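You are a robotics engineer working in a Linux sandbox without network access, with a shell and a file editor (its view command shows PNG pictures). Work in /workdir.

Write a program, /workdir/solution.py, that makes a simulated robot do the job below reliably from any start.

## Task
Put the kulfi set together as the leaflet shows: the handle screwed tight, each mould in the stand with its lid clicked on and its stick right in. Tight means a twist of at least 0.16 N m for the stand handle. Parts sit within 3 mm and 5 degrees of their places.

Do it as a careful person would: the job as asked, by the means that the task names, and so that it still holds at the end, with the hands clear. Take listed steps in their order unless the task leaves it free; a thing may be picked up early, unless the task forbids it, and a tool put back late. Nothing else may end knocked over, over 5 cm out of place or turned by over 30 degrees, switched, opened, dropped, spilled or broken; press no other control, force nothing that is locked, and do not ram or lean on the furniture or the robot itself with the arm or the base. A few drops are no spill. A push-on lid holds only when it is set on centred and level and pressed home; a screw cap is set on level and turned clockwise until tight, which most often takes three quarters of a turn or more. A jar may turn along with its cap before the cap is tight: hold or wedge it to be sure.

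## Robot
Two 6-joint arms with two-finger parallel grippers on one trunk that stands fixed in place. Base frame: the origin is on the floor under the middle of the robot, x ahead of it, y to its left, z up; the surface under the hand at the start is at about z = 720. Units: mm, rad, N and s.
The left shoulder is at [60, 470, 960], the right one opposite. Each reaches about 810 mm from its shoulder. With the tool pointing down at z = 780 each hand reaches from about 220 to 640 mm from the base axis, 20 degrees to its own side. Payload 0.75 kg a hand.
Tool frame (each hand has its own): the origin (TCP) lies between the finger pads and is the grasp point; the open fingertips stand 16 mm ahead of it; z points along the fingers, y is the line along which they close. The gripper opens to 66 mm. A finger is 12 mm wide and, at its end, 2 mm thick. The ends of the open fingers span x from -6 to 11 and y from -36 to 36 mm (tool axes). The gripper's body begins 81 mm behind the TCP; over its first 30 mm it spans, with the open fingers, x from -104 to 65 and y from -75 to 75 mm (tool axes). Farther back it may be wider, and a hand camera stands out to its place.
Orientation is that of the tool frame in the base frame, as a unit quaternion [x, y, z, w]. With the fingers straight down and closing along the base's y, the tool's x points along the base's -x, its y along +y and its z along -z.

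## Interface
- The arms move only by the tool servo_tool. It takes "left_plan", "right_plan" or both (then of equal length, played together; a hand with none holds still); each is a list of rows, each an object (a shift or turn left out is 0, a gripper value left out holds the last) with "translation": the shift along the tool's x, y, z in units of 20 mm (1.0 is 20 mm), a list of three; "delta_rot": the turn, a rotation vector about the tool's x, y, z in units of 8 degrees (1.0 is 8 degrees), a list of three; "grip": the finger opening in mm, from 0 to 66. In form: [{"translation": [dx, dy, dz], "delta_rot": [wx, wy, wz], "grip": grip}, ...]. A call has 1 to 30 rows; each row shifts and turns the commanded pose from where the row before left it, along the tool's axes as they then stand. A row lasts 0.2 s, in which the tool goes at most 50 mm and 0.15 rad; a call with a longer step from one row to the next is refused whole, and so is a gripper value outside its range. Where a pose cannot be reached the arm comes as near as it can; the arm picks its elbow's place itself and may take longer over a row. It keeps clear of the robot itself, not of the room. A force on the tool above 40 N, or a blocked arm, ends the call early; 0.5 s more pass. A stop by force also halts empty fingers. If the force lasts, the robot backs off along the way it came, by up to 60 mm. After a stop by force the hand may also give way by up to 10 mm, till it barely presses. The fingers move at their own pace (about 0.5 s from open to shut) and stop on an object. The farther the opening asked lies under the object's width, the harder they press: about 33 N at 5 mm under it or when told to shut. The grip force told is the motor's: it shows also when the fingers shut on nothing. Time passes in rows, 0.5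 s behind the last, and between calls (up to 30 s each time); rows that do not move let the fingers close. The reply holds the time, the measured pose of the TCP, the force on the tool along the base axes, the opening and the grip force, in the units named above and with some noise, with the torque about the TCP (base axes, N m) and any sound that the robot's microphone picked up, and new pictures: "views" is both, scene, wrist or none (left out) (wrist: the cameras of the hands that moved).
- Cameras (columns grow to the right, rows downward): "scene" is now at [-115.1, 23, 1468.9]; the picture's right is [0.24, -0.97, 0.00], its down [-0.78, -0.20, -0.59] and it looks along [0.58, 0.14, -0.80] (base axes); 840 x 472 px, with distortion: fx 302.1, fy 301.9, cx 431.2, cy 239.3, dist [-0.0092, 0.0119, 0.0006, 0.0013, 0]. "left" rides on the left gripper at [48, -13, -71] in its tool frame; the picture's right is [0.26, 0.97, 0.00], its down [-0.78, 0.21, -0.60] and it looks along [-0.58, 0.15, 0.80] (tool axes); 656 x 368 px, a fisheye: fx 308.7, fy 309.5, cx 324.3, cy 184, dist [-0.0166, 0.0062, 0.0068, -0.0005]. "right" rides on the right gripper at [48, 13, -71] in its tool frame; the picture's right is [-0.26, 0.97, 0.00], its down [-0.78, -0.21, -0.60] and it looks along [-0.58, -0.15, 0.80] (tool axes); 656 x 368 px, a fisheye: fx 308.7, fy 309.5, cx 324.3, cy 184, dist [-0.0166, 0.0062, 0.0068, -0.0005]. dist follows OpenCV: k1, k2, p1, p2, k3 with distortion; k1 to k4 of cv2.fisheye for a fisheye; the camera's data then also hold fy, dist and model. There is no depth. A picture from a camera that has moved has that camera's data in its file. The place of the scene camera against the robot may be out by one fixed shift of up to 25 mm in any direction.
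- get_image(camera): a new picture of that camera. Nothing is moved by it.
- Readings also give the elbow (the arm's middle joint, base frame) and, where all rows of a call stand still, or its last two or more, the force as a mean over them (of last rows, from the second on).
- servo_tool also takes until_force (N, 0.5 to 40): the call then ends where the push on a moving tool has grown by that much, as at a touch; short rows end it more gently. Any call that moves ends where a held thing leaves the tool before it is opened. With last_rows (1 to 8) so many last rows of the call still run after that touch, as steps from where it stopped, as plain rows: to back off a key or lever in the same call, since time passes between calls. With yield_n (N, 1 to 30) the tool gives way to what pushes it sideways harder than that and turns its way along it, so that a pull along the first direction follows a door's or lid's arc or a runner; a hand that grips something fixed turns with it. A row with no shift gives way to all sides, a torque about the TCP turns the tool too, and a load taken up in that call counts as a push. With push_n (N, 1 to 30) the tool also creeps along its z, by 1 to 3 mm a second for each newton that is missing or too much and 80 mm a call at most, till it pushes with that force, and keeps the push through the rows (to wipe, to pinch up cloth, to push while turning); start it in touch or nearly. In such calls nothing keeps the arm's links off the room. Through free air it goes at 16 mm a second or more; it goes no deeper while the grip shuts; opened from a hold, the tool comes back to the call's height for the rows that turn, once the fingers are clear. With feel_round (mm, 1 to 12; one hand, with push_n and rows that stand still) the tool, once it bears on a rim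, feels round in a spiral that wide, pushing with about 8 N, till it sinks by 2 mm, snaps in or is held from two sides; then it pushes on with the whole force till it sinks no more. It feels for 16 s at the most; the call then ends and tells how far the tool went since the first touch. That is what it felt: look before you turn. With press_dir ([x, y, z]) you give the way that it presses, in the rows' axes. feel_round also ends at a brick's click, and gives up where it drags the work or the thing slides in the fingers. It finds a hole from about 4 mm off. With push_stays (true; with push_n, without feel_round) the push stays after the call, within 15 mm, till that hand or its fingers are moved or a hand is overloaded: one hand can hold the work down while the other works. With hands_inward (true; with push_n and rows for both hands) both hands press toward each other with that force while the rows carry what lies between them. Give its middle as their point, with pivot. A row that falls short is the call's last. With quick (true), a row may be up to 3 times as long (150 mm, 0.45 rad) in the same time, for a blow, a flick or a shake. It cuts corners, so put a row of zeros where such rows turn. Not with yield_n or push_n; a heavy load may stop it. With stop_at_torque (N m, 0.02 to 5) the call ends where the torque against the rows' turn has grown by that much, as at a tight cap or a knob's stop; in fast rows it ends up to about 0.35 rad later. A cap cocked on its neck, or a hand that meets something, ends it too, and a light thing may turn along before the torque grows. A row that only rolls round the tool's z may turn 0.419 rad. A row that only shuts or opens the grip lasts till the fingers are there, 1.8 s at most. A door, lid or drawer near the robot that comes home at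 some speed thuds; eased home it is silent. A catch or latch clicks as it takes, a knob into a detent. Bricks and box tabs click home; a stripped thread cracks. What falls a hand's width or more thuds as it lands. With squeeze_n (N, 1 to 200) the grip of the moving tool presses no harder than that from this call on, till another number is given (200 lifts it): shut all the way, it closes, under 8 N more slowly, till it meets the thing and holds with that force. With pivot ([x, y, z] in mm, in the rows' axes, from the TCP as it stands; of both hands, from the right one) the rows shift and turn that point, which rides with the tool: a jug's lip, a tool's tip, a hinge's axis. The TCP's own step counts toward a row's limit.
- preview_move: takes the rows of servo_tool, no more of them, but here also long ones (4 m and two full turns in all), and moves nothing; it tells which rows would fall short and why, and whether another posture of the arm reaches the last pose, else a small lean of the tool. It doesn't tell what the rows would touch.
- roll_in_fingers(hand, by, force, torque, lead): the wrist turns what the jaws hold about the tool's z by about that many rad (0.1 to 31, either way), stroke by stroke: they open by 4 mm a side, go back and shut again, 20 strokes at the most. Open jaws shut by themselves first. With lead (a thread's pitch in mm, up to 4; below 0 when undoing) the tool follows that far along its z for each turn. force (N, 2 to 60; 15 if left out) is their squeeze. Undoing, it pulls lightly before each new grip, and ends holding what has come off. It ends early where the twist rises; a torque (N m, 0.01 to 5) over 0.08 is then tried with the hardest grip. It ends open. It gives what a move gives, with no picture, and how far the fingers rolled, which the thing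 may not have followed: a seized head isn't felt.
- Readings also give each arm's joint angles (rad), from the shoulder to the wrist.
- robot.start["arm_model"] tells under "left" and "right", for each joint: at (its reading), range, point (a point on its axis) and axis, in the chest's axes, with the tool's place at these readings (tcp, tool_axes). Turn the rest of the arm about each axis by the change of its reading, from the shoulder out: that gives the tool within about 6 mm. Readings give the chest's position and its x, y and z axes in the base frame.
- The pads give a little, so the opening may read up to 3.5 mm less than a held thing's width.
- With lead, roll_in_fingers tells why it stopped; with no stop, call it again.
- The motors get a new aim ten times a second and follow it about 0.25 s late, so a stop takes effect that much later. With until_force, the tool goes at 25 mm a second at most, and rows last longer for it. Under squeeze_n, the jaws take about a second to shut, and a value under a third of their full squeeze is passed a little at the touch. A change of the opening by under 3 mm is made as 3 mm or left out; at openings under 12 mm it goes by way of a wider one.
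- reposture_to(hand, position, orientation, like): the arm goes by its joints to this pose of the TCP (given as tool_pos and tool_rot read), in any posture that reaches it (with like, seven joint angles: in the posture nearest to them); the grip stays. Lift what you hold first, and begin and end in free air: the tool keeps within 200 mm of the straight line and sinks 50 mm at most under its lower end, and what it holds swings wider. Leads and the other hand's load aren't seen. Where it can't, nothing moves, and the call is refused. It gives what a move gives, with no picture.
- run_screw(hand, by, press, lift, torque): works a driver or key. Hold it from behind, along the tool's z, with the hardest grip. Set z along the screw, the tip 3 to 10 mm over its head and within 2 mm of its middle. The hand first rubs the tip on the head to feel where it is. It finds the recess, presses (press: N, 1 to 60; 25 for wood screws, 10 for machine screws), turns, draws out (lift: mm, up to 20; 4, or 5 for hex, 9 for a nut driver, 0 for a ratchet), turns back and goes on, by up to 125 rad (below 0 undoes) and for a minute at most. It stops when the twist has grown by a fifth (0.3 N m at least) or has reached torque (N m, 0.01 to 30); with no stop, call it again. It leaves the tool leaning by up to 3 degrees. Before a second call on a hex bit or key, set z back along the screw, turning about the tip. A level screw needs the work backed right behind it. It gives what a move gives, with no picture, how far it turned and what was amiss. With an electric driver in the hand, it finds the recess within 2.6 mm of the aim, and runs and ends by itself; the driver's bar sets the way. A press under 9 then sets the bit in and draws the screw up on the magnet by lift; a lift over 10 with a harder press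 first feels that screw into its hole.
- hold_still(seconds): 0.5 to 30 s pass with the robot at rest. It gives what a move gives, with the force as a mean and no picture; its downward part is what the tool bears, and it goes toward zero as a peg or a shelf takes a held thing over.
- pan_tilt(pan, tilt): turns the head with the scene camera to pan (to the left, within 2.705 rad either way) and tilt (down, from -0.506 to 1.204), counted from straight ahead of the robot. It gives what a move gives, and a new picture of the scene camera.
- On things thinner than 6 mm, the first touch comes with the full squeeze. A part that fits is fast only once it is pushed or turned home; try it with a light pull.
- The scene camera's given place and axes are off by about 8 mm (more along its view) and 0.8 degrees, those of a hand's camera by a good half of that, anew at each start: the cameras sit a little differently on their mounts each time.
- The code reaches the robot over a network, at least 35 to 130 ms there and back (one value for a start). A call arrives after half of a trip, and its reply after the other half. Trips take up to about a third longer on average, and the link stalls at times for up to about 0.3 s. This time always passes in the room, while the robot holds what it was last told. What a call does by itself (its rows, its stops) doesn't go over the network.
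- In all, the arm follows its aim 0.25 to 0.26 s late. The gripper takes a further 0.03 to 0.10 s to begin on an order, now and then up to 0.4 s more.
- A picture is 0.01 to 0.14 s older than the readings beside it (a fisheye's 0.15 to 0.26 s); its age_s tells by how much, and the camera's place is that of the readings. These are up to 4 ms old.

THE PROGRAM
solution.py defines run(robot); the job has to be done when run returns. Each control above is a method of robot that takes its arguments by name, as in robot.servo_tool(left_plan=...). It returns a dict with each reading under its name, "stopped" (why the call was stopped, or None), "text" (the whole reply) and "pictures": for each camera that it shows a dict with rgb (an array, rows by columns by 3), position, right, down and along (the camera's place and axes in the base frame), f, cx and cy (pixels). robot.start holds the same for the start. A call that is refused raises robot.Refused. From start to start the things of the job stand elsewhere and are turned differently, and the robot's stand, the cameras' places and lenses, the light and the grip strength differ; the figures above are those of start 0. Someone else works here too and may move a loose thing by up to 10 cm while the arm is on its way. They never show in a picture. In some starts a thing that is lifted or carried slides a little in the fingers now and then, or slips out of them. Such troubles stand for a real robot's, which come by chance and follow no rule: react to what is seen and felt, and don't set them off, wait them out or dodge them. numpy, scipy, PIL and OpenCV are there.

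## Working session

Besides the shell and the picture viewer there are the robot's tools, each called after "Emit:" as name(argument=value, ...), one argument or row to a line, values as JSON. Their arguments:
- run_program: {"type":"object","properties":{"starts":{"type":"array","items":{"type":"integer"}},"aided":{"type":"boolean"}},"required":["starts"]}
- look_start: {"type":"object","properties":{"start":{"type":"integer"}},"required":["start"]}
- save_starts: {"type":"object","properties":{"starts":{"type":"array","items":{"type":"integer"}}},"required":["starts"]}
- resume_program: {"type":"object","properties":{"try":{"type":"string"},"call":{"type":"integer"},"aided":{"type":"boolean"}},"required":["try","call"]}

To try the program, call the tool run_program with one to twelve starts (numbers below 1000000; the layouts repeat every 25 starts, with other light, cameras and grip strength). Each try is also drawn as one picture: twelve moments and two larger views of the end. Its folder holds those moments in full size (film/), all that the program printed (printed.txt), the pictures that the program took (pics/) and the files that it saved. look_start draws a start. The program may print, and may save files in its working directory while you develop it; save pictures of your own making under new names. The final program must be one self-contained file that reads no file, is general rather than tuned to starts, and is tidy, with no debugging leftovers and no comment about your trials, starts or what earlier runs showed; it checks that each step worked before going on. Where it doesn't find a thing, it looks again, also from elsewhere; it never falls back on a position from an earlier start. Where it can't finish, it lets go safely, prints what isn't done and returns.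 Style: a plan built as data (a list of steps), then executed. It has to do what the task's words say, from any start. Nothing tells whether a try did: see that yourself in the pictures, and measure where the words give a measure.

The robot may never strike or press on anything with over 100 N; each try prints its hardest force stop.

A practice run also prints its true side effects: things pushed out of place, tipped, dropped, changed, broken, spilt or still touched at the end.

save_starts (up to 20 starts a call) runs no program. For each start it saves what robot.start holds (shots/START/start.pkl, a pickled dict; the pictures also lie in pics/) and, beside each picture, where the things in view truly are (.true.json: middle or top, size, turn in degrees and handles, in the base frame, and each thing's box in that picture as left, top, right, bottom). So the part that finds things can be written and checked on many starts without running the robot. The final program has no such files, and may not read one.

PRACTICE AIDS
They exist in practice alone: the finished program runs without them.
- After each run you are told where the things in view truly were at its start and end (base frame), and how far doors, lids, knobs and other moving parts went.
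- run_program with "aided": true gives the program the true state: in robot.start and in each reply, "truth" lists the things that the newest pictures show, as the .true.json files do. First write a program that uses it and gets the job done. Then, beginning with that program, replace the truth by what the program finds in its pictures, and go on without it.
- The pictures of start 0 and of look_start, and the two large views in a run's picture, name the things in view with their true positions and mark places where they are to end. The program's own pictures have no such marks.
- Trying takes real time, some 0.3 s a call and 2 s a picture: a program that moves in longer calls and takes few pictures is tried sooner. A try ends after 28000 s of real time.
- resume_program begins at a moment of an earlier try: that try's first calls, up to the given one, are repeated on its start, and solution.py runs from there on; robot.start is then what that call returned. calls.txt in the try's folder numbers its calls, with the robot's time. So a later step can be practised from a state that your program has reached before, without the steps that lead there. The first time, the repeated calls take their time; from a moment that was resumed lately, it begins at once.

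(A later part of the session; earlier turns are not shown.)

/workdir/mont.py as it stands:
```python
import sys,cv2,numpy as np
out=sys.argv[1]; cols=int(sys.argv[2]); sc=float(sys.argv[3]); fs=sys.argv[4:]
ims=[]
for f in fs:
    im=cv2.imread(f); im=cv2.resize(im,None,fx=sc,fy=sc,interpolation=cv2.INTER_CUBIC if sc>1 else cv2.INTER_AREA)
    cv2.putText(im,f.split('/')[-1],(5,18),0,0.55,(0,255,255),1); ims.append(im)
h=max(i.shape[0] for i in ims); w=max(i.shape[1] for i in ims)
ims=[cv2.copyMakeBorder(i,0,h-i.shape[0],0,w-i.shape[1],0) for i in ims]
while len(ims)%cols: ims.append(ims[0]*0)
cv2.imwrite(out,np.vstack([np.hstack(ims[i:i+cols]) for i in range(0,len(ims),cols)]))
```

```bash
cd /workdir && cat src/cam.py src/fit.py src/shapes.py; cat build.sh dry.py ck.py fd.py clean.sh
```

```text
from kin import *  #dev
# ---------------------------------------------------------------- pictures

CHANNELS = np.array([[1 / 3, 1 / 3, 1 / 3], [0.7, 0.0, -0.7], [-0.5, 1.0, -0.5]], np.float32)


class Picture:
    """One picture with its lens; camera axes are right, down, along."""

    def __init__(self, data):
        self.rgb = np.asarray(data["rgb"])
        self.height, self.width = self.rgb.shape[:2]
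        self.focal = np.array([data["f"], data.get("fy", data["f"])])
        self.centre = np.array([data["cx"], data["cy"]])
        self.dist = np.array(data["dist"], float)
        self.fisheye = data["model"] == "fisheye"
        axes = np.column_stack([data["right"], data["down"], data["along"]])
        self.given = pose(data["position"], Rotation.from_matrix(axes).as_matrix())
        colour = self.rgb.astype(np.float32)
        lit = colour.mean(2) > 12
        colour *= 80.0 / max(np.median(colour[lit].mean(1)), 25.0) if lit.any() else 1.0
        self.channels = cv2.GaussianBlur(colour @ CHANNELS.T, (0, 0), 0.6)

    def sample(self, uv, image=None):
        image = self.channels if image is None else image
        uv = np.asarray(uv, np.float32)
        flat = uv.reshape(len(uv), -1, 2)
        got = cv2.remap(image, flat[..., 0], flat[..., 1], cv2.INTER_LINEAR, borderMode=cv2.BORDER_REPLICATE)
        return got.reshape(uv.shape[:-1] + image.shape[2:])

    def shows(self, uv, margin=3):
        inside = np.all((uv > margin) & (uv < np.array([self.width, self.height]) - 1 - margin), axis=-1)
        if self.fisheye:
            inside &= np.linalg.norm((uv - self.centre) / self.focal, axis=-1) < 1.04
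        return inside

    def project(self, X):
        """Pixels of points given in the camera's axes."""
        k = self.dist
        if self.fisheye:
            r = np.maximum(np.hypot(X[..., 0], X[..., 1]), 1e-9)
            t = np.minimum(np.arctan2(r, X[..., 2]), 1.5)
            t2 = t * t
            scale = t * (1 + t2 * (k[0] + t2 * (k[1] + t2 * (k[2] + t2 * k[3])))) / r
            return X[..., :2] * scale[..., None] * self.focal + self.centre
        xy = X[..., :2] / np.maximum(X[..., 2:], 1e-6)
        return self._distort(xy) * self.focal + self.centre

    def _distort(self, xy):
        k, x, y = self.dist, xy[..., 0], xy[..., 1]
        r2 = x * x + y * y
        radial = 1 + r2 * (k[0] + r2 * (k[1] + r2 * k[4]))
        return np.stack([x * radial + 2 * k[2] * x * y + k[3] * (r2 + 2 * x * x),
                         y * radial + k[2] * (r2 + 2 * y * y) + 2 * k[3] * x * y], -1)

    def rays(self, uv):
        """Unit rays in the camera's axes through pixels."""
        seen = (np.asarray(uv, float) - self.centre) / self.focal
        k = self.dist
        if self.fisheye:
            bent = np.maximum(np.linalg.norm(seen, axis=-1, keepdims=True), 1e-9)
            t = bent
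            for _ in range(6):
                t2 = t * t
                t = bent / (1 + t2 * (k[0] + t2 * (k[1] + t2 * (k[2] + t2 * k[3]))))
            return np.concatenate([seen / bent * np.sin(t), np.cos(t)], -1)
        xy = seen
        for _ in range(6):
            xy = xy + seen - self._distort(xy)
        d = np.concatenate([xy, np.ones_like(xy[..., :1])], -1)
        return d / np.linalg.norm(d, axis=-1, keepdims=True)
from cam import *  #dev
# ---------------------------------------------------------------- finding edges of known shapes

# What an edge looks like from inside to outside, as weights on brightness, warmth and greenness.
ANY = (0.0, 0.0, 0.0)
LIGHTER, DARKER = (1.0, 0.0, 0.0), (-1.0, 0.0, 0.0)
LESS_ORANGE, MORE_ORANGE = (0.0, -0.7, 0.0), (0.3, 0.6, 0.0)
LESS_GREEN = (0.0, 0.0, -1.0)


class Shape:
    """Edges and solids of a thing in its own axes: z up its middle, the origin at its foot."""

    def __init__(self):
        self.edges = np.zeros((0, 12))
        self.cones = []
        self.outlines = []
        self.rims = []
        self.hulls = []

    def _add(self, points, tangents, outward, cue):
        self.edges = np.vstack([self.edges, edge_rows(points, tangents, outward, cue)])

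    def circle(self, r, z, cue=ANY, at=(0, 0), count=48):
        radial = spokes(count)
        self._add(np.array([at[0], at[1], z]) + r * radial, np.cross(UP, radial), radial, cue)

    def line(self, a, b, cue=ANY, outward=UP, count=20):
        a, b = np.array(a, float), np.array(b, float)
        self._add(np.linspace(a, b, count + 2)[1:-1], unit(b - a), outward, cue)

    def cone(self, r0, z0, r1, z1, cue=None, at=(0, 0), bore=0.0, count=12):
        self.cones.append((at[0], at[1], r0, z0, r1, z1, bore))
        if cue is not None:
            self.outlines.append((np.array([at[0], at[1], 0.0]), r0, z0, r1, z1, cue, count))

    def lathe(self, profile, cue):
        """A round solid through (radius, height) corners from its foot up, seen by its outline."""
        corners = np.array([(0, profile[0][1]), *profile, (0, profile[-1][1])], float)
        normals = [unit(step[::-1] * (1, -1)) for step in np.diff(corners, axis=0)]
        for (r0, z0), (r1, z1) in zip(profile, profile[1:]):
            self.cone(r0, z0, r1, z1, cue, count=int(np.clip((z1 - z0) / 2.5, 1, 18)))
        for (r, z), below, above in zip(profile, normals, normals[1:]):
            self.rims.append((r, z, below, above, cue, spokes(int(12 + 1.5 * r))))

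    def hull(self, corners):
        self.hulls.append(np.unique(ConvexHull(corners).equations.round(5), axis=0))

    def edges_from(self, eye):
        """All edges, with the outlines that the round parts have when seen from eye."""
        rows = [self.edges]
        for at, r0, z0, r1, z1, cue, count in self.outlines:
            slope, d = (r1 - r0) / (z1 - z0), eye - at
            c = (r0 + slope * (d[2] - z0)) / max(np.hypot(d[0], d[1]), 1e-6)
            if abs(c) < 1:
                for a in np.arctan2(d[1], d[0]) + np.arccos(c) * np.array([1, -1]):
                    radial = np.array([np.cos(a), np.sin(a), 0])
                    points = np.linspace(at + r0 * radial + z0 * UP, at + r1 * radial + z1 * UP, count + 2)[1:-1]
                    rows.append(edge_rows(points, unit(UP + slope * radial), radial, cue))
        for r, z, below, above, cue, radial in self.rims:
            sight = np.column_stack([radial @ eye - r, np.full(len(radial), eye[2] - z)])
            out = radial[(sight @ below) * (sight @ above) < 0]
            slant = below + above
            rows.append(edge_rows(r * out + z * UP, out[:, [1, 0, 2]] * (-1, 1, 0), slant[0] * out + slant[1] * UP, cue))
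        return np.vstack(rows)

    def hides(self, eye, points, margin):
        """Whether the solids, grown by margin, lie between eye and each point."""
        ray = points - eye
        hidden = np.zeros(len(points), bool)
        dz = np.where(np.abs(ray[:, 2]) < 1e-6, 1e-6, ray[:, 2])
        for x, y, r0, z0, r1, z1, bore in self.cones:
            ta, tb = (z0 - margin - eye[2]) / dz, (z1 + margin - eye[2]) / dz
            t0, t1 = np.maximum(np.minimum(ta, tb), 0), np.minimum(np.maximum(ta, tb), 1)
            slope, o = (r1 - r0) / (z1 - z0), eye[:2] - (x, y)
            ra, rb = r0 + margin + slope * (eye[2] - z0), slope * dz
            dd, od = (ray[:, :2] ** 2).sum(1), ray[:, :2] @ o
            a, b, c = dd - rb * rb, od - ra * rb, o @ o - ra * ra
            nearest = np.clip(-b / np.where(np.abs(a) < 1e-9, 1e-9, a), t0, t1)
            hit = (t0 < t1) & np.any([a * t * t + 2 * b * t + c < 0 for t in (t0, t1, nearest)], axis=0)
            if bore:
                hit &= np.any([dd * t * t + 2 * od * t + o @ o > (bore - margin) ** 2 for t in (t0, t1)], axis=0)
            hidden |= hit
        for planes in self.hulls:
            rate = ray @ planes[:, :3].T
            t = (margin - planes[:, 3] - planes[:, :3] @ eye) / np.where(np.abs(rate) < 1e-9, 1e-9, rate)
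            enter, leave = np.where(rate <= -1e-9, t, 0).max(1), np.where(rate > -1e-9, t, 1).min(1)
            hidden |= np.maximum(enter, 0) < np.minimum(leave, 1)
        return hidden


def spokes(count):
    a = np.arange(count) * 2 * np.pi / count
    return np.column_stack([np.cos(a), np.sin(a), 0 * a])


def edge_rows(points, tangents, outward, cue):
    return np.hstack([np.broadcast_to(np.array(v, float), points.shape) for v in (points, tangents, outward, cue)])


def hidden_by(blockers, X):
    """Whether points in the camera's axes are behind any of the (shape, pose, margin) blockers."""
    hidden = np.zeros(len(X), bool)
    for shape, T, margin in blockers:
        back = inv(T)
        hidden |= shape.hides(back[:3, 3], apply(back, X), margin)
    return hidden


class Outline:
    """The visible edges of a shape at pose T in the camera's axes, and how they move with T."""

    def __init__(self, picture, shape, T, blockers):
        eye = inv(T)[:3, 3]
        rows = shape.edges_from(eye)
        rows = rows[~shape.hides(eye, rows[:, :3], -0.12)]
        X = apply(T, rows[:, :3])
        uv = picture.project(X)
        self.possible = len(rows)
        keep = picture.shows(uv) & (X[:, 2] > 5)
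        keep[keep] = ~hidden_by(blockers, X[keep])
        rows, X, uv = rows[keep], X[keep], uv[keep]
        slope = np.stack([(picture.project(X + 0.01 * e) - uv) / 0.01 for e in np.eye(3)], -1)
        along = np.einsum("nij,nj->ni", slope, rows[:, 3:6] @ T[:3, :3].T)
        normal = along[:, ::-1] * (1, -1) / np.maximum(np.linalg.norm(along, axis=1, keepdims=True), 1e-9)
        pull = np.einsum("ni,nij->nj", normal, slope)
        swell = (pull * (rows[:, 6:9] @ T[:3, :3].T)).sum(1, keepdims=True)
        side = np.where(swell < 0, -1.0, 1.0)
        self.points, self.uv, self.normal, self.cue = rows[:, :3], uv, normal * side, rows[:, 9:]
        self.arm = X - T[:3, 3]
        self.slope = slope
        self.J = np.hstack([pull * side, np.cross(self.arm, pull * side)])
        self.swelling = np.hstack([0.2 * np.abs(side), 0.08 * np.abs(swell)])

    def response(self, gradient):
        """Edge strength from 0 to 1 for channel gradients of shape (edges, samples, 3)."""
        signed = np.maximum(np.einsum("nkc,nc->nk", gradient, self.cue), 0)
        return np.where(self.cue.any(1)[:, None], signed, np.linalg.norm(gradient, axis=2))

    def candidates(self, picture, reach, count=5):
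        """Offsets along the normals, and strengths from 0 to 1, of the best edges within reach."""
        steps = np.arange(-reach - 1, reach + 1.01, 0.5)
        across = self.uv[:, None] + steps[None, :, None] * self.normal[:, None]
        tangent = self.normal[:, None, ::-1] * (1, -1)
        profile = sum(picture.sample(across + k * tangent) for k in (-1, 0, 1)) / 3
        strength = self.response(profile[:, 2:] - profile[:, :-2])
        before, here, after = strength[:, :-2], strength[:, 1:-1], strength[:, 2:]
        peak = np.where((here > before) & (here >= after), here, 0)
        offset = steps[2:-2] + 0.25 * (before - after) / np.minimum(before - 2 * here + after, -1e-6)
        best = np.argsort(-peak, axis=1)[:, :count]
        return np.take_along_axis(offset, best, 1), saturate(np.take_along_axis(peak, best, 1))


def saturate(strength):
    return strength ** 2 / (strength ** 2 + 12.0)


def likely_poses(picture, line, cov, count):
    """The best changes of pose on a grid over all that the covariance allows; also its pitch and size."""
    pick = np.linspace(0, len(line.uv) - 1, min(len(line.uv), 140)).astype(int)
    root = np.linalg.cholesky(cov + 1e-12 * np.eye(6))
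    slope = line.slope[pick]
    flow = np.concatenate([slope, np.cross(line.arm[pick, None], slope)], axis=2) @ root
    _, spread, axes = np.linalg.svd(line.J[pick] @ root / np.sqrt(len(pick)), full_matrices=False)
    step = 1.5
    while np.prod(2 * np.floor(3 * spread / step + 0.4) + 1) > 30000:
        step *= 1.15
    ticks = [np.arange(-n, n + 1) * step / max(s, 1e-9) for s in spread for n in [np.floor(3 * s / step + 0.4)]]
    grid = np.stack(np.meshgrid(*ticks, indexing="ij"), -1).reshape(-1, len(ticks))
    grid = grid[(grid ** 2).sum(1) < 14]
    if len(grid) == 1:
        return [np.zeros(6)], step, 1
    moved = line.uv[pick, None] + (flow @ (grid @ axes).T).transpose(0, 2, 1)
    smooth = cv2.GaussianBlur(picture.channels, (0, 0), 0.5 * step)
    half = line.normal[pick, None] * 0.7 * step
    gradient = picture.sample(moved + half, smooth) - picture.sample(moved - half, smooth)
    cue = line.cue[pick]
    signed = np.maximum(np.einsum("nkc,nc->nk", gradient, cue), 0)
    strength = np.where(cue.any(1)[:, None], signed, np.linalg.norm(gradient, axis=2))
    score = (strength / (strength + 15)).mean(0) - 0.004 * (grid ** 2).sum(1)
    found = []
    for _ in range(count):
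        best = grid[np.argmax(score)]
        found.append(root @ (best @ axes))
        score[np.linalg.norm((grid - best) * spread, axis=1) < 1.6 * step] = -9
        if score.max() < -8:
            break
    return found, step, len(grid)


class Fit:
    """A shape's pose drawn onto the picture's edges from a first guess, held near a prior.

    All edges together may lie a little outward or inward, from blur and from the shape's own errors.
    """

    def __init__(self, picture, shape, T, prior, cov, blockers, blur):
        self.T, self.support, self.count, self.score = T, 0.0, 0, -np.inf
        stiffness, change = np.eye(8), np.zeros(8)
        stiffness[:6, :6] = np.linalg.inv(cov + 1e-12 * np.eye(6))
        for widths in ((blur, 0.8 * blur, 0.6 * blur, 1.0, 0.8), (0.9, 0.7, 0.6, 0.6, 0.6)):
            line = Outline(picture, shape, self.T, blockers)
            if len(line.uv) < 8:
                return
            offset, strength = line.candidates(picture, np.ceil(2.5 * widths[0]))
            known, change[:6] = np.r_[difference(self.T, prior), 0, 0], 0
            J = np.hstack([line.J, line.swelling])
            trust = min(1.0, 60 / len(offset)) / 0.4 ** 2
            for width in widths:
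                miss = offset - (J @ change)[:, None]
                near = strength * np.exp(-0.5 * (miss / width) ** 2)
                share = near / (near.sum(1, keepdims=True) + 0.2)
                H = trust * (J.T * share.sum(1)) @ J
                pull = trust * J.T @ (share * miss).sum(1)
                change += np.linalg.solve(H + stiffness, pull - stiffness @ (known + change))
            self.T = nudge(self.T, change[:6])
        off = difference(self.T, prior)
        self.line, self.share, self.miss = line, share, miss  #dev
        self.information = H[:6, :6] - H[:6, 6:] @ np.linalg.solve(H[6:, 6:] + np.eye(2), H[6:, :6])
        self.count, self.support = len(offset), near.max(1).mean()
        self.surprise = off @ stiffness[:6, :6] @ off
        self.score = self.support - 0.004 * self.surprise


def locate(picture, shape, prior, cov, blockers, tries=4):
    """The best Fit of a shape that is expected at prior with covariance cov, or None if out of view."""
    line = Outline(picture, shape, prior, blockers)
    if len(line.uv) < 12:
        return None
    starts, step, tried = likely_poses(picture, line, cov, tries)
    fits = [Fit(picture, shape, nudge(prior, d), prior, cov, blockers, step) for d in starts]
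    best = max(fits, key=lambda f: f.score)
    if not best.count:
        return None
    best.luck = 0.45 * np.sqrt(np.log(tried) / best.count)
    return best
from fit import *  #dev
# ---------------------------------------------------------------- the things and the hand, in mm

PLATE, PLATE_TOP = 73.2, 6.1
RING_SPACING, RING_RADIUS, RING_TOP = 60.0, 23.7, 53.8
SEAT_TOP, HUB_TOP, STUD_TOP = 8.0, 53.6, 68.0
SEATS = [RING_SPACING * np.array([np.cos(a), np.sin(a), 0]) for a in np.radians([45, 135, 225, 315])]


def stand_shape():
    s = Shape()
    corners = [unit(seat) * PLATE * np.sqrt(2) for seat in SEATS]
    for i, seat in enumerate(SEATS):
        a, b, at = corners[i], corners[i - 1], seat[:2]
        s.line(a + PLATE_TOP * UP, b + PLATE_TOP * UP, count=36)
        for r, z in ((RING_RADIUS, RING_TOP), (RING_RADIUS, 48.3), (19.5, RING_TOP), (18.15, 48.3)):
            s.circle(r, z, at=at, count=40)
        s.cone(RING_RADIUS, 48.3, RING_RADIUS, RING_TOP, at=at, bore=19.5)
        s.circle(16.0, 9.0, at=at, count=20)
        s.circle(13.0, 9.0, at=at, count=20)
        s.cone(16.0, PLATE_TOP, 16.0, 9.0, at=at, bore=13.0)
        out = unit(seat)
        sides = [k * 3.85 * np.cross(UP, out) + z * UP for k in (1, -1) for z in (49.6, 52.0)]
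        for side in sides:
            s.line(12 * out + side, 36 * out + side, count=5)
        s.hull([r * out + side for r in (0, 37) for side in sides])
    s.hull(corners + [c + PLATE_TOP * UP for c in corners])
    s.cone(11.0, PLATE_TOP, 11.0, HUB_TOP, ANY, count=8)
    s.circle(11.0, HUB_TOP, count=20)
    s.cone(3.0, HUB_TOP, 3.0, STUD_TOP, ANY, count=4)
    s.circle(3.0, STUD_TOP, count=12)
    return s


def finger_points(points, width, side):
    return (np.array(points, float) + (0, width / 2, 0)) * (1, side, 1)


def finger_edges(width):
    """The ridges of both fingers that a hand camera sees against the room, in tool axes."""
    s = Shape()
    for side in (1, -1):
        far_tip, far, tip, outer_tip, outer, inner, back = corners = finger_points(
            [(-3.5, 0.2, 17), (-25.3, 6.2, -45), (6.6, 0.2, 17), (6.6, 1.9, 17), (16.8, 23.2, -33),
             (16.3, 3.3, -33), (-25.3, 25, -45)], width, side)
        s.line(far_tip, far, LIGHTER, (-1, -side, 0), 24)
        s.line(outer_tip, outer, LIGHTER, (1, side, 1), 24)
        s.line(far_tip, tip, LIGHTER, (0, -side, 1), 8)
        s.line(tip, outer_tip, LIGHTER, (0, 0, 1), 2)
        s.hull(corners)
    return s


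@lru_cache(maxsize=None)
def finger_solids(width):
    s = Shape()
    for side in (1, -1):
        s.hull(finger_points([(-3.5, 0, 17), (6.6, 0, 17), (-3.5, 2, 17), (6.6, 2, 17), (-25, 6, -45),
                              (-25, 28, -45), (18, 25, -38), (17, 3.5, -38)], width, side))
        s.hull(finger_points([(x, y, z) for x, z, out in ((18, -37, 25), (25, -44, 27), (27, -55, 29), (20, -80, 42),
                                                          (-28, -80, 42), (-22, -37, 25)) for y in (4, out)],
                             width, side))
    return s


GRIPPER_BOXES = (((-32, 32), (-75, 75), (-140, -81)), ((-106, -30), (-27, 27), (-150, -81)),
                 ((30, 68), (-35, 35), (-110, -60)), ((-35, 35), (-40, 40), (-235, -140)))


def box(xs, ys, zs):
    return np.array([(x, y, z) for x in xs for y in ys for z in zs], float)


def gripper_body():
    s = Shape()
    for spans in GRIPPER_BOXES:
        s.hull(box(*spans))
    return s
#!/bin/bash
# usage: build.sh file1 file2 ... (in src/, without .py); dev hooks are kept if 'dev' is among the files
cd /workdir; : > solution.py
if [[ " $* " == *" dev "* ]]; then PAT='^from .*#dev$'; else PAT='#dev$'; fi
for f in "$@"; do grep -v "$PAT" src/$f.py >> solution.py; printf '\n\n' >> solution.py; done
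python3 -m py_compile solution.py
"""offline dry run of the planning with a perfect arm and no pictures"""
import sys,time,pickle,traceback,io,contextlib
import numpy as np
import solution as S
from solution import *
from t14 import truth
class Fake:
    class Refused(Exception): pass
    def __init__(s,n):
        s.start=pickle.load(open(f'shots/{n}/start.pkl','rb')); s.start['truth']=list({(t['name'],tuple(t['centre'])):t for m in (n%25,n%25+25,n%25+50) for t in truth(m)}.values()); s.t=0
        s.aim={h:forward(h,read_joints(s.start,h)) for h in HANDS}; s.w=dict.fromkeys(HANDS,66.); s.q={h:solve(h,s.aim[h]) for h in HANDS}; s.rolls=0
    def reply(s,**k):
        r=dict(stopped=None,time=round(s.t,1)); r.update(k)
        for h in HANDS:
            T,P,_=chain(h,s.q[h]); r.update({h+'_tool_pos':T[:3,3],h+'_tool_rot':Rotation.from_matrix(T[:3,:3]).as_quat(),h+'_joint angles':np.insert(s.q[h]*MIRROR[h],2,0),h+'_elbow':P[2],h+'_gripper_width':s.w[h],h+'_force':[0,0,0],h+'_moment':[0,0,0.5*(s.rolls>=2)]})
        return r
    def reposture_to(s,hand,**k): s.aim[hand]=forward(hand,s.q[hand]); s.t+=1; return s.reply()
    def get_image(s,camera): return dict(pictures={camera:s.start['pictures'][camera]})
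    def pan_tilt(s,**k): return s.reply()
    def servo_tool(s,**k):
        for h in HANDS:
            for r in k.get(h+'_plan',[]):
                w=np.radians(8)*np.array(r.get('delta_rot',[0,0,0.])); assert np.linalg.norm(w)<0.15 or (np.abs(w[:2]).max()<1e-6 and not any(r['translation'])),r
                s.aim[h]=s.aim[h]@pose(20*np.array(r['translation']),rot(w)); a=solve(h,s.aim[h])-SAG; s.q[h]=np.clip(s.q[h],a-FRICTION,a+FRICTION); s.t+=0.2
                if 'grip' in r:
                    s.w[h]=r['grip']
                    if r['grip']==0:
                        p=forward(h,s.q[h])[:3,3]; t=min(s.J.things,key=lambda t:np.linalg.norm(apply(t.at,t.kind.grip_height*UP)-p)); s.w[h]=t.kind.grip_width-1
        s.t+=0.6
        if 'stop_at_torque' in k:
            s.rolls+=1
            if s.rolls==2: s.J.handle.frame.T[2,3]=HUB_TOP; return s.reply(stopped='torque')
        return s.reply(heard='snap')
def look(s,arm,*w):
    s.robot.r.pics=getattr(s.robot.r,'pics',0)+1
    for t in w: t.seen=True
    return [True]*len(w)
def spot(s,look,places,count=8):
    out=[]
    for t in R.start['truth']:
        k={**TRUE_KINDS,'stick block':BLOCK,'leaflet':LEAFLET}.get(t['name'])
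        if k and look is k.looks[0]:
            T=pose([*t['centre'][:2],720],rot_z(np.radians(t['yaw']+90*(k is LEAFLET))))@pose([-96*(k is LEAFLET),0,0])@look.rest; out.append((0.9,T))
    return out or [(0.9,pose([760,0,720]))]*(look is LEAFLET.looks[0])
Overview.spot=spot; import builtins; S.print=print=builtins.print; run=S._run
Bench.look=look; Bench.dev_read=lambda s,r:None; S.checkpoint=lambda *a:None
init=Job.__init__
def init2(s,r): init(s,r); r.r.J=s
Job.__init__=init2
for n in map(int,sys.argv[1:]):
    R=Fake(n); t=time.time(); o=io.StringIO()
    with contextlib.redirect_stdout(o):
        try: run(R)
        except Exception as e: print('FAIL',repr(e)); print(''.join('FAIL '+l+'\n' for l in traceback.format_exc().split('\n')[-12:] if 'File' in l))
    print('==',n,'cpu %.0f robot %.0f pics %d'%(time.time()-t,R.t,getattr(R,'pics',0)))
    print(' | '.join(l.replace('CHOOSE ','').replace('lean ','').replace('pick ','').replace('put ','').replace('left','L').replace('right','R') for l in o.getvalue().split('\n') if l.startswith(('CHOOSE','STAND','FAIL','TROUBLE','Not done'))))
import pickle,glob,numpy as np,solution as S,builtins
from solution import *
print=builtins.print; S.print=print
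class Nil:
    start={}; Refused=Exception
def ck(path):
    J=restore(Nil(),glob.glob(path)[0]); return J
"""fit dumps"""
import pickle,glob,json,os,numpy as np,cv2
import solution as S
from solution import *
import builtins; print=builtins.print
KN={k.name:k for k in KINDS}
def load(d):
    out=[];f=open(d+'/fits.pkl','rb')
    while True:
        try: out.append(pickle.load(f))
        except EOFError: return out
_pics={}
def pic(d,n):
    if d not in _pics:
        calls=[int(l.split()[0]) for l in open(d+'/calls.txt') if 'get_image' in l or 'pan_tilt' in l]
        fs=sorted((f for f in glob.glob(d+'/pics/*.png') if not os.path.basename(f).startswith('000')),key=lambda f:int(os.path.basename(f).split('_')[0]))
        assert len(fs)==len(calls),(len(fs),len(calls)); _pics[d]=dict(zip(calls,fs))
    f=_pics[d][n]; j=json.load(open(f[:-3]+'json')); j['rgb']=cv2.imread(f)[...,::-1]
    return Picture(j)
def blk(r): return [(finger_solids(a[1]) if isinstance(a,tuple) else BODY if a=='body' else KN[a].shape,b.astype(float),c) for a,b,c in r['bl']]
#!/bin/bash
# drop checkpoints of tries that had no trouble
cd /workdir/runs; for d in 02[2-9]_* 0[3-9]*_* 1*_*; do [ -f $d/log.txt ] && ! grep -q TROUBLE $d/log.txt && rm -f $d/*.ck; done; df -h /workdir | tail -1
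```

```bash
cd /workdir && ls runs | tail -30; grep -n -B14 -A6 TROUBLE runs/024_start41/log.txt | cut -c1-220 | head -120
```

```text
021_start25
021_start32
021_start39
022_start25
022_start32
022_start39
023_start26
023_start27
023_start28
023_start29
023_start30
023_start31
023_start33
023_start34
023_start35
023_start36
023_start37
023_start39
024_start33
024_start36
024_start38
024_start40
024_start41
024_start42
024_start43
024_start44
024_start50
024_start51
024_start52
024_start60
122-lifted t 305.6 tcp [ 356.97 -125.12  904.5 ] F [-7.8 -6.9 -9.8] M [ 0.07 -0.11 -0.03] w 26.7 lag [-5.  7. -7.  2.  2. -7.]
123-carried t 313.6 tcp [319.31  11.83 903.04] F [ -6.3 -14.   -7.8] M [0.12 0.02 0.08] w 26.7 lag [ 6. 14. -8. -8. -0.  5.]
124-down t 316.3 tcp [318.93  15.97 898.5 ] F [ -7.5 -12.6   8.3] M [-0.19 -0.08 -0.11] w 26.7 lag [-11.  31.  -8.   5. -14. -15.]
125-  look 182 right stand n155 s0.55-0.10 x10 | 
126-   ('TRUE', [312.0, 5.0, 754.0], 164.0, 0, [720.0, 788.0], 'est', [313.6, 4.7, 753.7], 0.0)
127-CHOOSE mould left lean 24 pick 0.4 put 0.3
128-  look 184 left stand n387 s0.66-0.03 x3; mould n111 s0.88-0.07 x2 | 
129-  look 186 left mould n115 s0.85-0.07 x1 | 
130-  look 188 left mould n118 s0.79-0.07 x1 | 
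131-    miss [ 0.7  1.1 -0.8]
132-    miss [0.1 0.9 0.7]
133-  look 192 left stand n125 s0.65-0.04 x3; mould n106 s0.77-0.11 x0 | 
134-  look 195 left stand n334 s0.71-0.04 x6; mould n106 s0.73-0.09 x0 | 
135-  look 199 right stand!! n580 s0.29-0.03 x1; stand!! n580 s0.30-0.05 x0; stand!! n597 s0.27-0.06 x5; mould n59 s0.54-0.09 x6 | 
136:TROUBLE 199 t 354.3 put mould 2 in the stand: the stand is not where it was
137-  spot stand 0.72 ('TRUE', [312.0, 5.0, 754.0], 164.0, 0, [720.0, 788.0], 'est', [315.6, 6.4, 753.8], 0.1)
138-  look 206 right stand n563 s0.69-0.05 x3 | 
139-  look 208 left stand n330 s0.69-0.04 x7; mould n106 s0.76-0.09 x1 | 
140-  look 211 right stand!! n587 s0.28-0.03 x1; stand!! n563 s0.26-0.05 x4; stand!! n602 s0.26-0.06 x3; mould n61 s0.42-0.09 x4 | 
141:TROUBLE 211 t 394.6 put mould 2 in the stand: the stand is not where it was
142-  spot stand 0.74 ('TRUE', [312.0, 5.0, 754.0], 164.0, 0, [720.0, 788.0], 'est', [315.6, 6.4, 754.0], 0.1)
143-  look 218 right stand n552 s0.70-0.05 x1 | 
144-  look 221 left stand n336 s0.69-0.04 x6; mould n106 s0.73-0.09 x1 | 
145-  short [101.5   60.95 874.02] [ 215.54 -140.87  845.51] [ 0.79  0.54 -0.98 -1.3   0.58  2.79] [-0.   -0.02 -0.01  0.    0.    0.  ]
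146:TROUBLE 224 t 429.0 put mould 2 in the stand: the right arm fell short
147-  look 226 left stand n336 s0.71-0.03 x7; mould n106 s0.72-0.09 x0 | 
148-  short [101.34  60.69 874.  ] [ 155.75 -125.74  846.19] [ 0.6   0.59 -1.05 -1.33  0.67  2.63] [ 0. -0.  0.  0.  0.  0.]
149:TROUBLE 229 t 434.3 put mould 2 in the stand: the right arm fell short
150-  look 231 left stand n338 s0.70-0.00 x5; mould n106 s0.76-0.09 x0 | 
151-  short [101.25  60.6  874.  ] [ 154.47 -125.54  846.03] [ 0.61  0.59 -1.05 -1.31  0.68  2.63] [ 0. -0.  0.  0.  0.  0.]
152:TROUBLE 233 t 437.7 put mould 2 in the stand: the right arm fell short
153-  look 235 left stand n334 s0.72-0.00 x3; mould n106 s0.74-0.09 x0 | 
154-  short [101.25  60.58 873.98] [ 154.47 -125.54  846.03] [ 0.61  0.59 -1.05 -1.31  0.68  2.63] [ 0. -0.  0.  0.  0.  0.]
155:TROUBLE 237 t 441.0 put mould 2 in the stand: the right arm fell short
156-Not done: put mould 2 in the stand; put mould 3 in the stand; put mould 4 in the stand; click lid 1 on; click lid 2 on; click lid 3 on; click lid 4 on; put stick 1 in; put stick 2 in; put stick 3 in; put stick 4 in; 
```

```bash
cd /workdir && python3 mont.py v/a.png 2 0.6 runs/024_start41/o0199_right.jpg runs/024_start41/o0211_right.jpg runs/024_start41/o0206_right.jpg runs/024_start41/o0195_left.jpg; ls runs/024_start41 | grep -v '^o0' 
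```

```text
calls.txt
film
film.png
fits.pkl
log.txt
pics
printed.txt
s00_0.ck
s01_2.ck
s02_24.ck
s03_24.ck
s04_56.ck
s05_127.ck
s06_162.ck
solution.py
```

View /workdir/v/a.png

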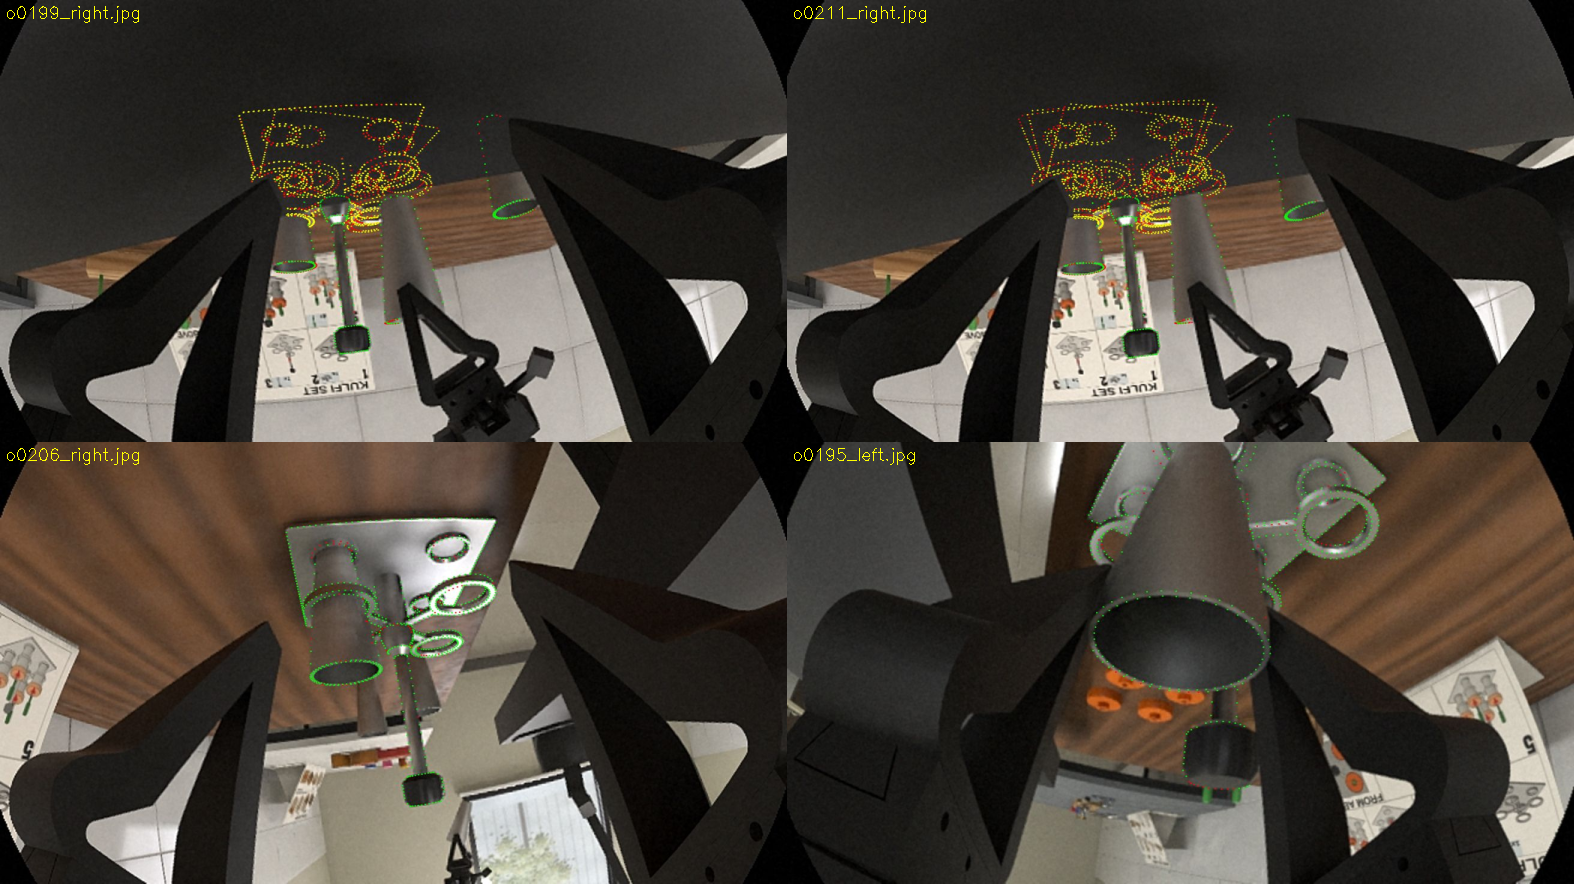

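```bash
cd /workdir && grep -n -v "^    miss" runs/024_start38/log.txt | cut -c1-200 | head -90
```

```text
1:  CHECKPOINT s00 call 0 t 0
2:  CHECKPOINT s01 call 2 t 1.7
3:  spot stand 0.78 ('TRUE', [511.0, -18.0, 754.0], -149.0, 0, [720.0, 788.0], 'est', [523.6, 0.0, 754.0], 0.0)
4:  spot handle 0.41 ('TRUE', [566.0, 209.0, 785.0], -56.0, 0, [720.0, 849.0], 'est', [478.0, 188.0, 784.2], 0.0)
5:  spot mould 1.00 ('TRUE', [309.0, 370.0, 765.0], 164.0, 0, [720.0, 810.0], 'est', [320.4, 399.2, 764.8], 0.0)
6:  spot mould 1.00 ('TRUE', [292.0, 57.0, 765.0], -65.0, 0, [720.0, 810.0], 'est', [300.0, 74.0, 764.8], 0.0)
7:  spot mould 0.97 ('TRUE', [415.0, 131.0, 765.0], 12.0, 0, [720.0, 810.0], 'est', [426.0, 150.0, 764.8], 0.0)
8:  spot mould 0.70 ('TRUE', [491.0, 177.0, 765.0], -148.0, 0, [720.0, 810.0], 'est', [616.0, 240.0, 764.8], 0.0)
9:  spot lid 0.98 ('TRUE', [338.0, -110.0, 731.0], -106.0, 0, [720.0, 742.0], 'est', [344.0, -96.0, 731.0], 0.0)
10:  spot lid 0.95 ('TRUE', [313.0, -184.0, 731.0], -86.0, 0, [720.0, 742.0], 'est', [320.0, -172.0, 731.0], 0.0)
11:  spot lid 0.90 ('TRUE', [418.0, -166.0, 731.0], -77.0, 0, [720.0, 742.0], 'est', [426.0, -152.0, 731.0], 0.0)
12:  spot lid 0.84 ('TRUE', [403.0, -254.0, 731.0], -77.0, 0, [720.0, 742.0], 'est', [411.3, -242.7, 731.0], 0.0)
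13:  spot stick 0.99 ('TRUE', [528.0, -262.0, 785.0], -82.0, 2, [728.0, 842.0], 'est', [542.0, -252.0, 785.0], 0.0)
14:  spot stick 0.98 ('TRUE', [535.0, -311.0, 785.0], -82.0, 2, [728.0, 842.0], 'est', [548.0, -302.0, 785.0], 0.0)
15:  spot stick 0.96 ('TRUE', [540.0, -360.0, 785.0], -82.0, 2, [728.0, 842.0], 'est', [551.3, -350.7, 785.0], 0.0)
16:  spot stick 0.94 ('TRUE', [522.0, -212.0, 785.0], -82.0, 2, [728.0, 842.0], 'est', [536.7, -202.7, 785.0], 0.0)
17:  spot stick block 0.58 None
18:  spot leaflet 0.94 None
19:  look 9 left stand n822 s0.61-0.05 x2 | handle!!,n77,s0.19-0.13,x2 mould!!,n124,s0.23-0.09,x1
20:  look 11 right stand n837 s0.60-0.05 x0 | 
21:  look 13 right stand n837 s0.66-0.03 x4 | 
22:  look 15 right stand n855 s0.61-0.03 x3 | 
23:  look 16 left stand n820 s0.61-0.00 x10 | handle!!,n119,s0.19-0.10,x5 mould!!,n124,s0.24-0.09,x1
24:  look 18 left stand n853 s0.58-0.03 x3 | handle!!,n80,s0.15-0.12,x8 mould!!,n124,s0.15-0.09,x4
25:  look 20 left stand n833 s0.58-0.03 x4 | handle!!,n50,s0.26-0.15,x7
26:  look 22 left stand n422 s0.62-0.03 x0; handle!! n124 s0.18-0.09 x10; handle!! n124 s0.20-0.10 x6; handle!! n126 s0.21-0.11 x7 | mould!!,n103,s0.25-0.10,x3
27:  look 24 left handle!! n131 s0.17-0.09 x3; handle!! n130 s0.17-0.09 x2; handle!! n131 s0.19-0.10 x7 | 
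28:  spot handle 0.23 ('TRUE', [566.0, 209.0, 785.0], -56.0, 0, [720.0, 849.0], 'est', [634.0, 4.0, 782.0], 0.0)
29:  look 26 left stand n624 s0.61-0.03 x2; handle!! n134 s0.20-0.08 x15; handle!! n133 s0.22-0.09 x10; handle!! n133 s0.34-0.10 x7 | mould!!,n124,s0.17-0.09,x6
30:  look 28 left stand n605 s0.60-0.03 x1; handle!! n134 s0.19-0.09 x14; handle!! n134 s0.18-0.09 x11; handle!! n134 s0.22-0.10 x5 | 
31:  spot handle 0.20 ('TRUE', [566.0, 209.0, 785.0], -56.0, 0, [720.0, 849.0], 'est', [594.0, 240.0, 781.9], 0.0)
32:  look 30 left stand n489 s0.58-0.03 x1; handle!! n131 s0.18-0.09 x4; handle!! n131 s0.19-0.10 x7; handle!! n130 s0.27-0.11 x8 | mould!!,n65,s0.22-0.13,x8
33:  look 32 left handle!! n122 s0.15-0.10 x3; handle!! n130 s0.19-0.10 x9; handle n133 s0.65-0.10 x13 | mould!!,n123,s0.13-0.10,x0
34:  look 34 left mould n122 s0.80-0.10 x1 | 
35:  look 36 left mould!! n89 s0.16-0.11 x2; mould!! n87 s0.18-0.12 x5; mould!! n121 s0.18-0.11 x5 | 
36:  look 38 left mould!! n124 s0.15-0.09 x1; mould!! n124 s0.14-0.09 x3; mould!! n124 s0.18-0.10 x11 | 
37:  spot mould 0.53 ('TRUE', [292.0, 57.0, 765.0], -65.0, 0, [720.0, 810.0], 'est', [468.0, -588.0, 762.4], 0.0)
38:  look 40 right mould!! n122 s0.11-0.10 x3; mould!! n122 s0.10-0.10 x2; mould!! n122 s0.13-0.11 x4 | 
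39:  look 42 right mould!! n122 s0.09-0.10 x1; mould!! n122 s0.09-0.10 x1; mould!! n122 s0.11-0.11 x2 | 
40:  spot mould 0.51 ('TRUE', [309.0, 370.0, 765.0], 164.0, 0, [720.0, 810.0], 'est', [472.0, 616.0, 762.6], 0.0)
41:  look 44 left mould!! n122 s0.11-0.10 x3; mould!! n122 s0.11-0.10 x2; mould!! n123 s0.11-0.11 x6 | 
42:  look 46 left mould!! n122 s0.12-0.10 x3; mould!! n122 s0.12-0.10 x3; mould!! n123 s0.14-0.11 x4 | 
43:  look 48 right stick n66 s0.91-0.14 x1 | 
44:  spot mould 0.27 ('TRUE', [292.0, 57.0, 765.0], -65.0, 0, [720.0, 810.0], 'est', [434.0, -604.0, 762.6], 0.0)
45:  look 52 right mould!! n122 s0.10-0.11 x0; mould!! n123 s0.10-0.11 x1; mould!! n122 s0.11-0.12 x2 | 
46:  look 54 right mould!! n101 s0.12-0.12 x4; mould!! n109 s0.13-0.12 x3; mould!! n43 s0.15-0.20 x10 | 
47:  spot mould 0.21 ('TRUE', [309.0, 370.0, 765.0], 164.0, 0, [720.0, 810.0], 'est', [440.0, 316.0, 762.8], 0.0)
48:  look 56 left mould!! n121 s0.09-0.10 x1; mould!! n123 s0.10-0.10 x2; mould!! n122 s0.10-0.12 x2 | 
49:  look 58 left mould!! n122 s0.13-0.10 x5; mould!! n122 s0.13-0.11 x4; mould!! n122 s0.13-0.12 x3 | 
50:  spot mould 0.20 ('TRUE', [491.0, 177.0, 765.0], -148.0, 0, [720.0, 810.0], 'est', [850.0, 544.0, 764.5], 0.0)
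51:  look 60 left mould!! n124 s0.08-0.09 x1; mould!! n124 s0.08-0.09 x2; mould!! n124 s0.09-0.10 x2 | 
52:  look 62 left mould!! n124 s0.06-0.09 x1; mould!! n124 s0.05-0.09 x1; mould!! n124 s0.06-0.10 x0 | 
53:  spot mould 0.33 ('TRUE', [292.0, 57.0, 765.0], -65.0, 0, [720.0, 810.0], 'est', [294.0, -568.0, 764.2], 0.0)
54:  look 66 right mould!! n123 s0.10-0.10 x0; mould!! n123 s0.10-0.10 x0; mould!! n122 s0.10-0.11 x2 | 
55:  look 68 right mould!! n124 s0.14-0.09 x2; mould!! n124 s0.14-0.10 x2; mould!! n124 s0.13-0.11 x1 | 
56:  spot mould 0.27 ('TRUE', [292.0, 57.0, 765.0], -65.0, 0, [720.0, 810.0], 'est', [366.0, -320.0, 763.8], 0.0)
57:  look 70 right mould!! n122 s0.12-0.10 x4; mould!! n122 s0.12-0.10 x3; mould!! n122 s0.12-0.11 x2 | 
58:  look 72 right mould!! n124 s0.15-0.09 x2; mould!! n124 s0.15-0.10 x2; mould!! n124 s0.21-0.11 x8 | 
59:  spot mould 0.24 ('TRUE', [292.0, 57.0, 765.0], -65.0, 0, [720.0, 810.0], 'est', [198.0, -208.0, 763.8], 0.0)
60:  look 74 right mould!! n123 s0.12-0.10 x1; mould!! n123 s0.12-0.10 x1; mould!! n122 s0.15-0.11 x7 | 
61:  look 76 right mould!! n124 s0.11-0.09 x1; mould!! n124 s0.12-0.10 x1; mould!! n123 s0.16-0.11 x8 | 
62:  spot mould 0.22 ('TRUE', [415.0, 131.0, 765.0], 12.0, 0, [720.0, 810.0], 'est', [790.0, -420.0, 762.6], 0.0)
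63:  look 78 right mould!! n124 s0.14-0.10 x1; mould!! n124 s0.14-0.10 x1; mould!! n124 s0.14-0.11 x1 | 
64:  look 80 right mould!! n123 s0.16-0.10 x1; mould!! n123 s0.15-0.10 x1; mould!! n123 s0.15-0.11 x1 | 
65:  spot mould 0.21 ('TRUE', [415.0, 131.0, 765.0], 12.0, 0, [720.0, 810.0], 'est', [680.0, -340.0, 762.7], 0.0)
66:  look 82 right mould!! n123 s0.12-0.09 x1; mould!! n123 s0.11-0.10 x2; mould!! n123 s0.13-0.11 x2 | 
67:  look 84 right mould!! n124 s0.12-0.09 x1; mould!! n124 s0.12-0.10 x1; mould!! n123 s0.12-0.11 x3 | 
68:  spot mould 0.25 ('TRUE', [491.0, 177.0, 765.0], -148.0, 0, [720.0, 810.0], 'est', [823.3, -424.0, 762.7], 0.0)
69:  look 88 right mould!! n124 s0.14-0.10 x7; mould!! n124 s0.14-0.10 x7; mould!! n124 s0.13-0.11 x10 | 
70:  look 90 right mould!! n124 s0.13-0.10 x7; mould!! n124 s0.16-0.10 x10; mould!! n124 s0.16-0.11 x4 | 
71:  spot mould 0.24 ('TRUE', [491.0, 177.0, 765.0], -148.0, 0, [720.0, 810.0], 'est', [562.0, 320.0, 763.2], 0.0)
72:  look 92 left mould!! n122 s0.11-0.10 x1; mould!! n122 s0.12-0.10 x5; mould!! n122 s0.12-0.12 x3 | 
73:  look 94 left mould!! n122 s0.10-0.10 x1; mould!! n122 s0.10-0.10 x1; mould!! n122 s0.09-0.12 x1 | 
74:  spot mould 0.21 ('TRUE', [491.0, 177.0, 765.0], -148.0, 0, [720.0, 810.0], 'est', [954.0, 648.0, 763.3], 0.0)
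75:  look 96 left mould!! n124 s0.12-0.09 x2; mould!! n124 s0.12-0.09 x1; mould!! n124 s0.12-0.10 x1 | 
76:  look 98 left mould!! n124 s0.10-0.09 x0; mould!! n124 s0.11-0.09 x1; mould!! n124 s0.10-0.10 x1 | 
77:  spot mould 0.35 ('TRUE', [491.0, 177.0, 765.0], -148.0, 0, [720.0, 810.0], 'est', [748.0, -14.0, 763.0], 0.0)
78:  look 102 right mould!! n124 s0.20-0.08 x9; mould!! n124 s0.19-0.09 x10; mould!! n124 s0.23-0.10 x10 | 
79:  look 104 right stand n456 s0.74-0.03 x7; mould!! n124 s0.18-0.08 x4; mould!! n124 s0.20-0.09 x7; mould!! n124 s0.22-0.10 x4 | 
80:  spot mould 0.34 ('TRUE', [292.0, 57.0, 765.0], -65.0, 0, [720.0, 810.0], 'est', [246.0, -184.0, 763.1], 0.0)
81:  look 106 right mould!! n122 s0.15-0.10 x1; mould!! n122 s0.15-0.11 x1; mould!! n123 s0.18-0.11 x5 | 
82:  look 108 right mould!! n123 s0.18-0.10 x4; mould!! n123 s0.17-0.10 x3; mould!! n123 s0.18-0.11 x1 | 
83:  spot mould 0.30 ('TRUE', [292.0, 57.0, 765.0], -65.0, 0, [720.0, 810.0], 'est', [486.0, -276.0, 762.9], 0.0)
84:  look 110 right mould!! n123 s0.15-0.10 x3; mould!! n123 s0.15-0.10 x2; mould!! n118 s0.17-0.12 x2 | 
85:  look 112 right mould!! n124 s0.17-0.10 x5; mould!! n124 s0.18-0.10 x7; mould!! n124 s0.20-0.11 x6 | 
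86:  spot mould 0.21 ('TRUE', [292.0, 57.0, 765.0], -65.0, 0, [720.0, 810.0], 'est', [226.0, -356.0, 763.2], 0.0)
87:  look 114 right mould!! n122 s0.13-0.09 x4; mould!! n122 s0.14-0.10 x2; mould!! n122 s0.13-0.11 x1 | 
88:  look 116 right mould!! n123 s0.15-0.09 x4; mould!! n123 s0.16-0.10 x4; mould!! n123 s0.15-0.11 x1 | 
89:  spot mould 0.25 ('TRUE', [292.0, 57.0, 765.0], -65.0, 0, [720.0, 810.0], 'est', [394.0, 12.0, 763.3], 0.0)
90:  look 121 left stand n478 s0.68-0.03 x2; mould!! n122 s0.14-0.10 x1; mould!! n122 s0.18-0.10 x12; mould!! n123 s0.25-0.12 x9 | handle!!,n28,s0.25-0.09,x6
```

```bash
cd /workdir && for s in 33 40 43 51 60; do echo == $s; grep -B9 TROUBLE runs/024_start$s/log.txt | grep -v look | cut -c1-200; done
```

```text
== 33
    press 13 [ -0.18   0.37 -11.28] [ 0.05 -0.03] [ 3.9  5.2 14.4]
   ('TRUE', [378.0, -106.0, 818.0], -25.0, 0, [807.0, 829.0], 'est', [380.9, -103.5, 818.6], 1.0)
FITTED lid 2 [ 0.2  -0.17 -0.25] [0.01 0.  ] t 687.6
  CHECKPOINT s12 call 410 t 687.6
CHOOSE lid right lean 12 pick 0.3 put 0.3
TROUBLE 414 t 694.1 click lid 4 on: the lid is not where it was
--
    miss [ 0.5  0.6 -2.3]
    miss [0.1 0.3 0.3]
    lower -1.5 [-0.05  0.82 -0.87] [ -2.9 -11.   -0.7]
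    lower -6 [ 0.89  3.69 -1.35] [-0.5  1.1  3.5]
TROUBLE 543 t 903.8 put stick 3 in: the stick does not go in
== 40
    miss [-0.9 -0.4 -2.6]
    miss [ 1.6 -0.6  0.5]
    miss [-2.  -0.5 -1.1]
    miss [-1.5 -0.2 -1.6]
    lower -1.5 [-1.68 -1.38 -4.  ] [ 8.5 10.4  0.6]
    lower -6 [-0.77 -0.55 -4.12] [0.3 0.3 1.3]
    lower -12 [ 2.28  2.83 -6.05] [-1.8 -1.6  2.8]
TROUBLE 562 t 856.4 put stick 2 in: the stick does not go in
== 43
    miss [ 2.2  0.8 -0.5]
    miss [1.1 1.6 1.9]
    miss [0.9 1.  0.9]
    miss [-0.9 -0.4  0.6]
    lower -1.5 [0.48 1.32 0.52] [-2.  -7.3  1.8]
    lower -6 [2.01 5.16 0.27] [2.  5.  7.5]
TROUBLE 634 t 1023.7 put stick 4 in: the stick does not go in
    miss [ 0.4 -0.2 -1.8]
    miss [-1.   1.1  1.3]
    miss [-0.6 -0.4 -0.9]
    lower -1.5 [1.   0.75 0.11] [-2.2 -7.6  1.6]
    lower -6 [3.5  4.31 0.28] [1.9 4.6 7.5]
TROUBLE 646 t 1036.1 put stick 4 in: the stick does not go in
--
    miss [-0.2  0.  -3.1]
    miss [-0.6 -0.7 -0.4]
    miss [-1.  -0.1  0. ]
    miss [ 0.   0.1 -0.2]
    lower -1.5 [0.73 0.41 0.79] [-0.8 -5.7  2.5]
    lower -6 [1.96 4.61 0.44] [1.4 2.1 7.3]
TROUBLE 659 t 1049.2 put stick 4 in: the stick does not go in
== 51
    miss [-1.4 -1.8 -3.9]
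    miss [1.8 1.1 2.5]
    miss [ 0.1 -0.4 -5.8]
    miss [-1.8 -1.  -2. ]
    lower -1.5 [-0.17  0.94  2.86] [-11.2 -10.7  -2. ]
    lower -6 [-0.1   0.7  -5.38] [5.7 5.8 2.4]
    lower -12 [ -1.25  -0.25 -12.69] [5.9 4.9 0.9]
    lower -22 [ -0.64   0.03 -22.65] [1.7 0.9 2.1]
    lower -36 [  1.73   0.97 -30.66] [-3.8 -2.1  1.8]
TROUBLE 474 t 752.0 put stick 2 in: the stick does not go in
== 60
    miss [-0.1  0.9 -2.7]
    miss [-0.9 -0.4 -2.1]
    miss [0.8 0.1 1.4]
    lower -1.5 [3.06 3.28 2.  ] [-8.6 -8.8 -1.7]
    lower -6 [ 4.2   4.55 -0.28] [6.7 8.3 5.3]
TROUBLE 494 t 800.1 put stick 2 in: the stick does not go in
--
    miss [ 0.8  0.2 -2.3]
    miss [ 0.3 -0.1  0.4]
    lower -1.5 [-0.78  1.86  0.1 ] [-4.4 -7.2  0.9]
    lower -6 [1.42 5.53 0.31] [1.8 6.9 7.5]
TROUBLE 558 t 901.8 put stick 3 in: the stick does not go in
```

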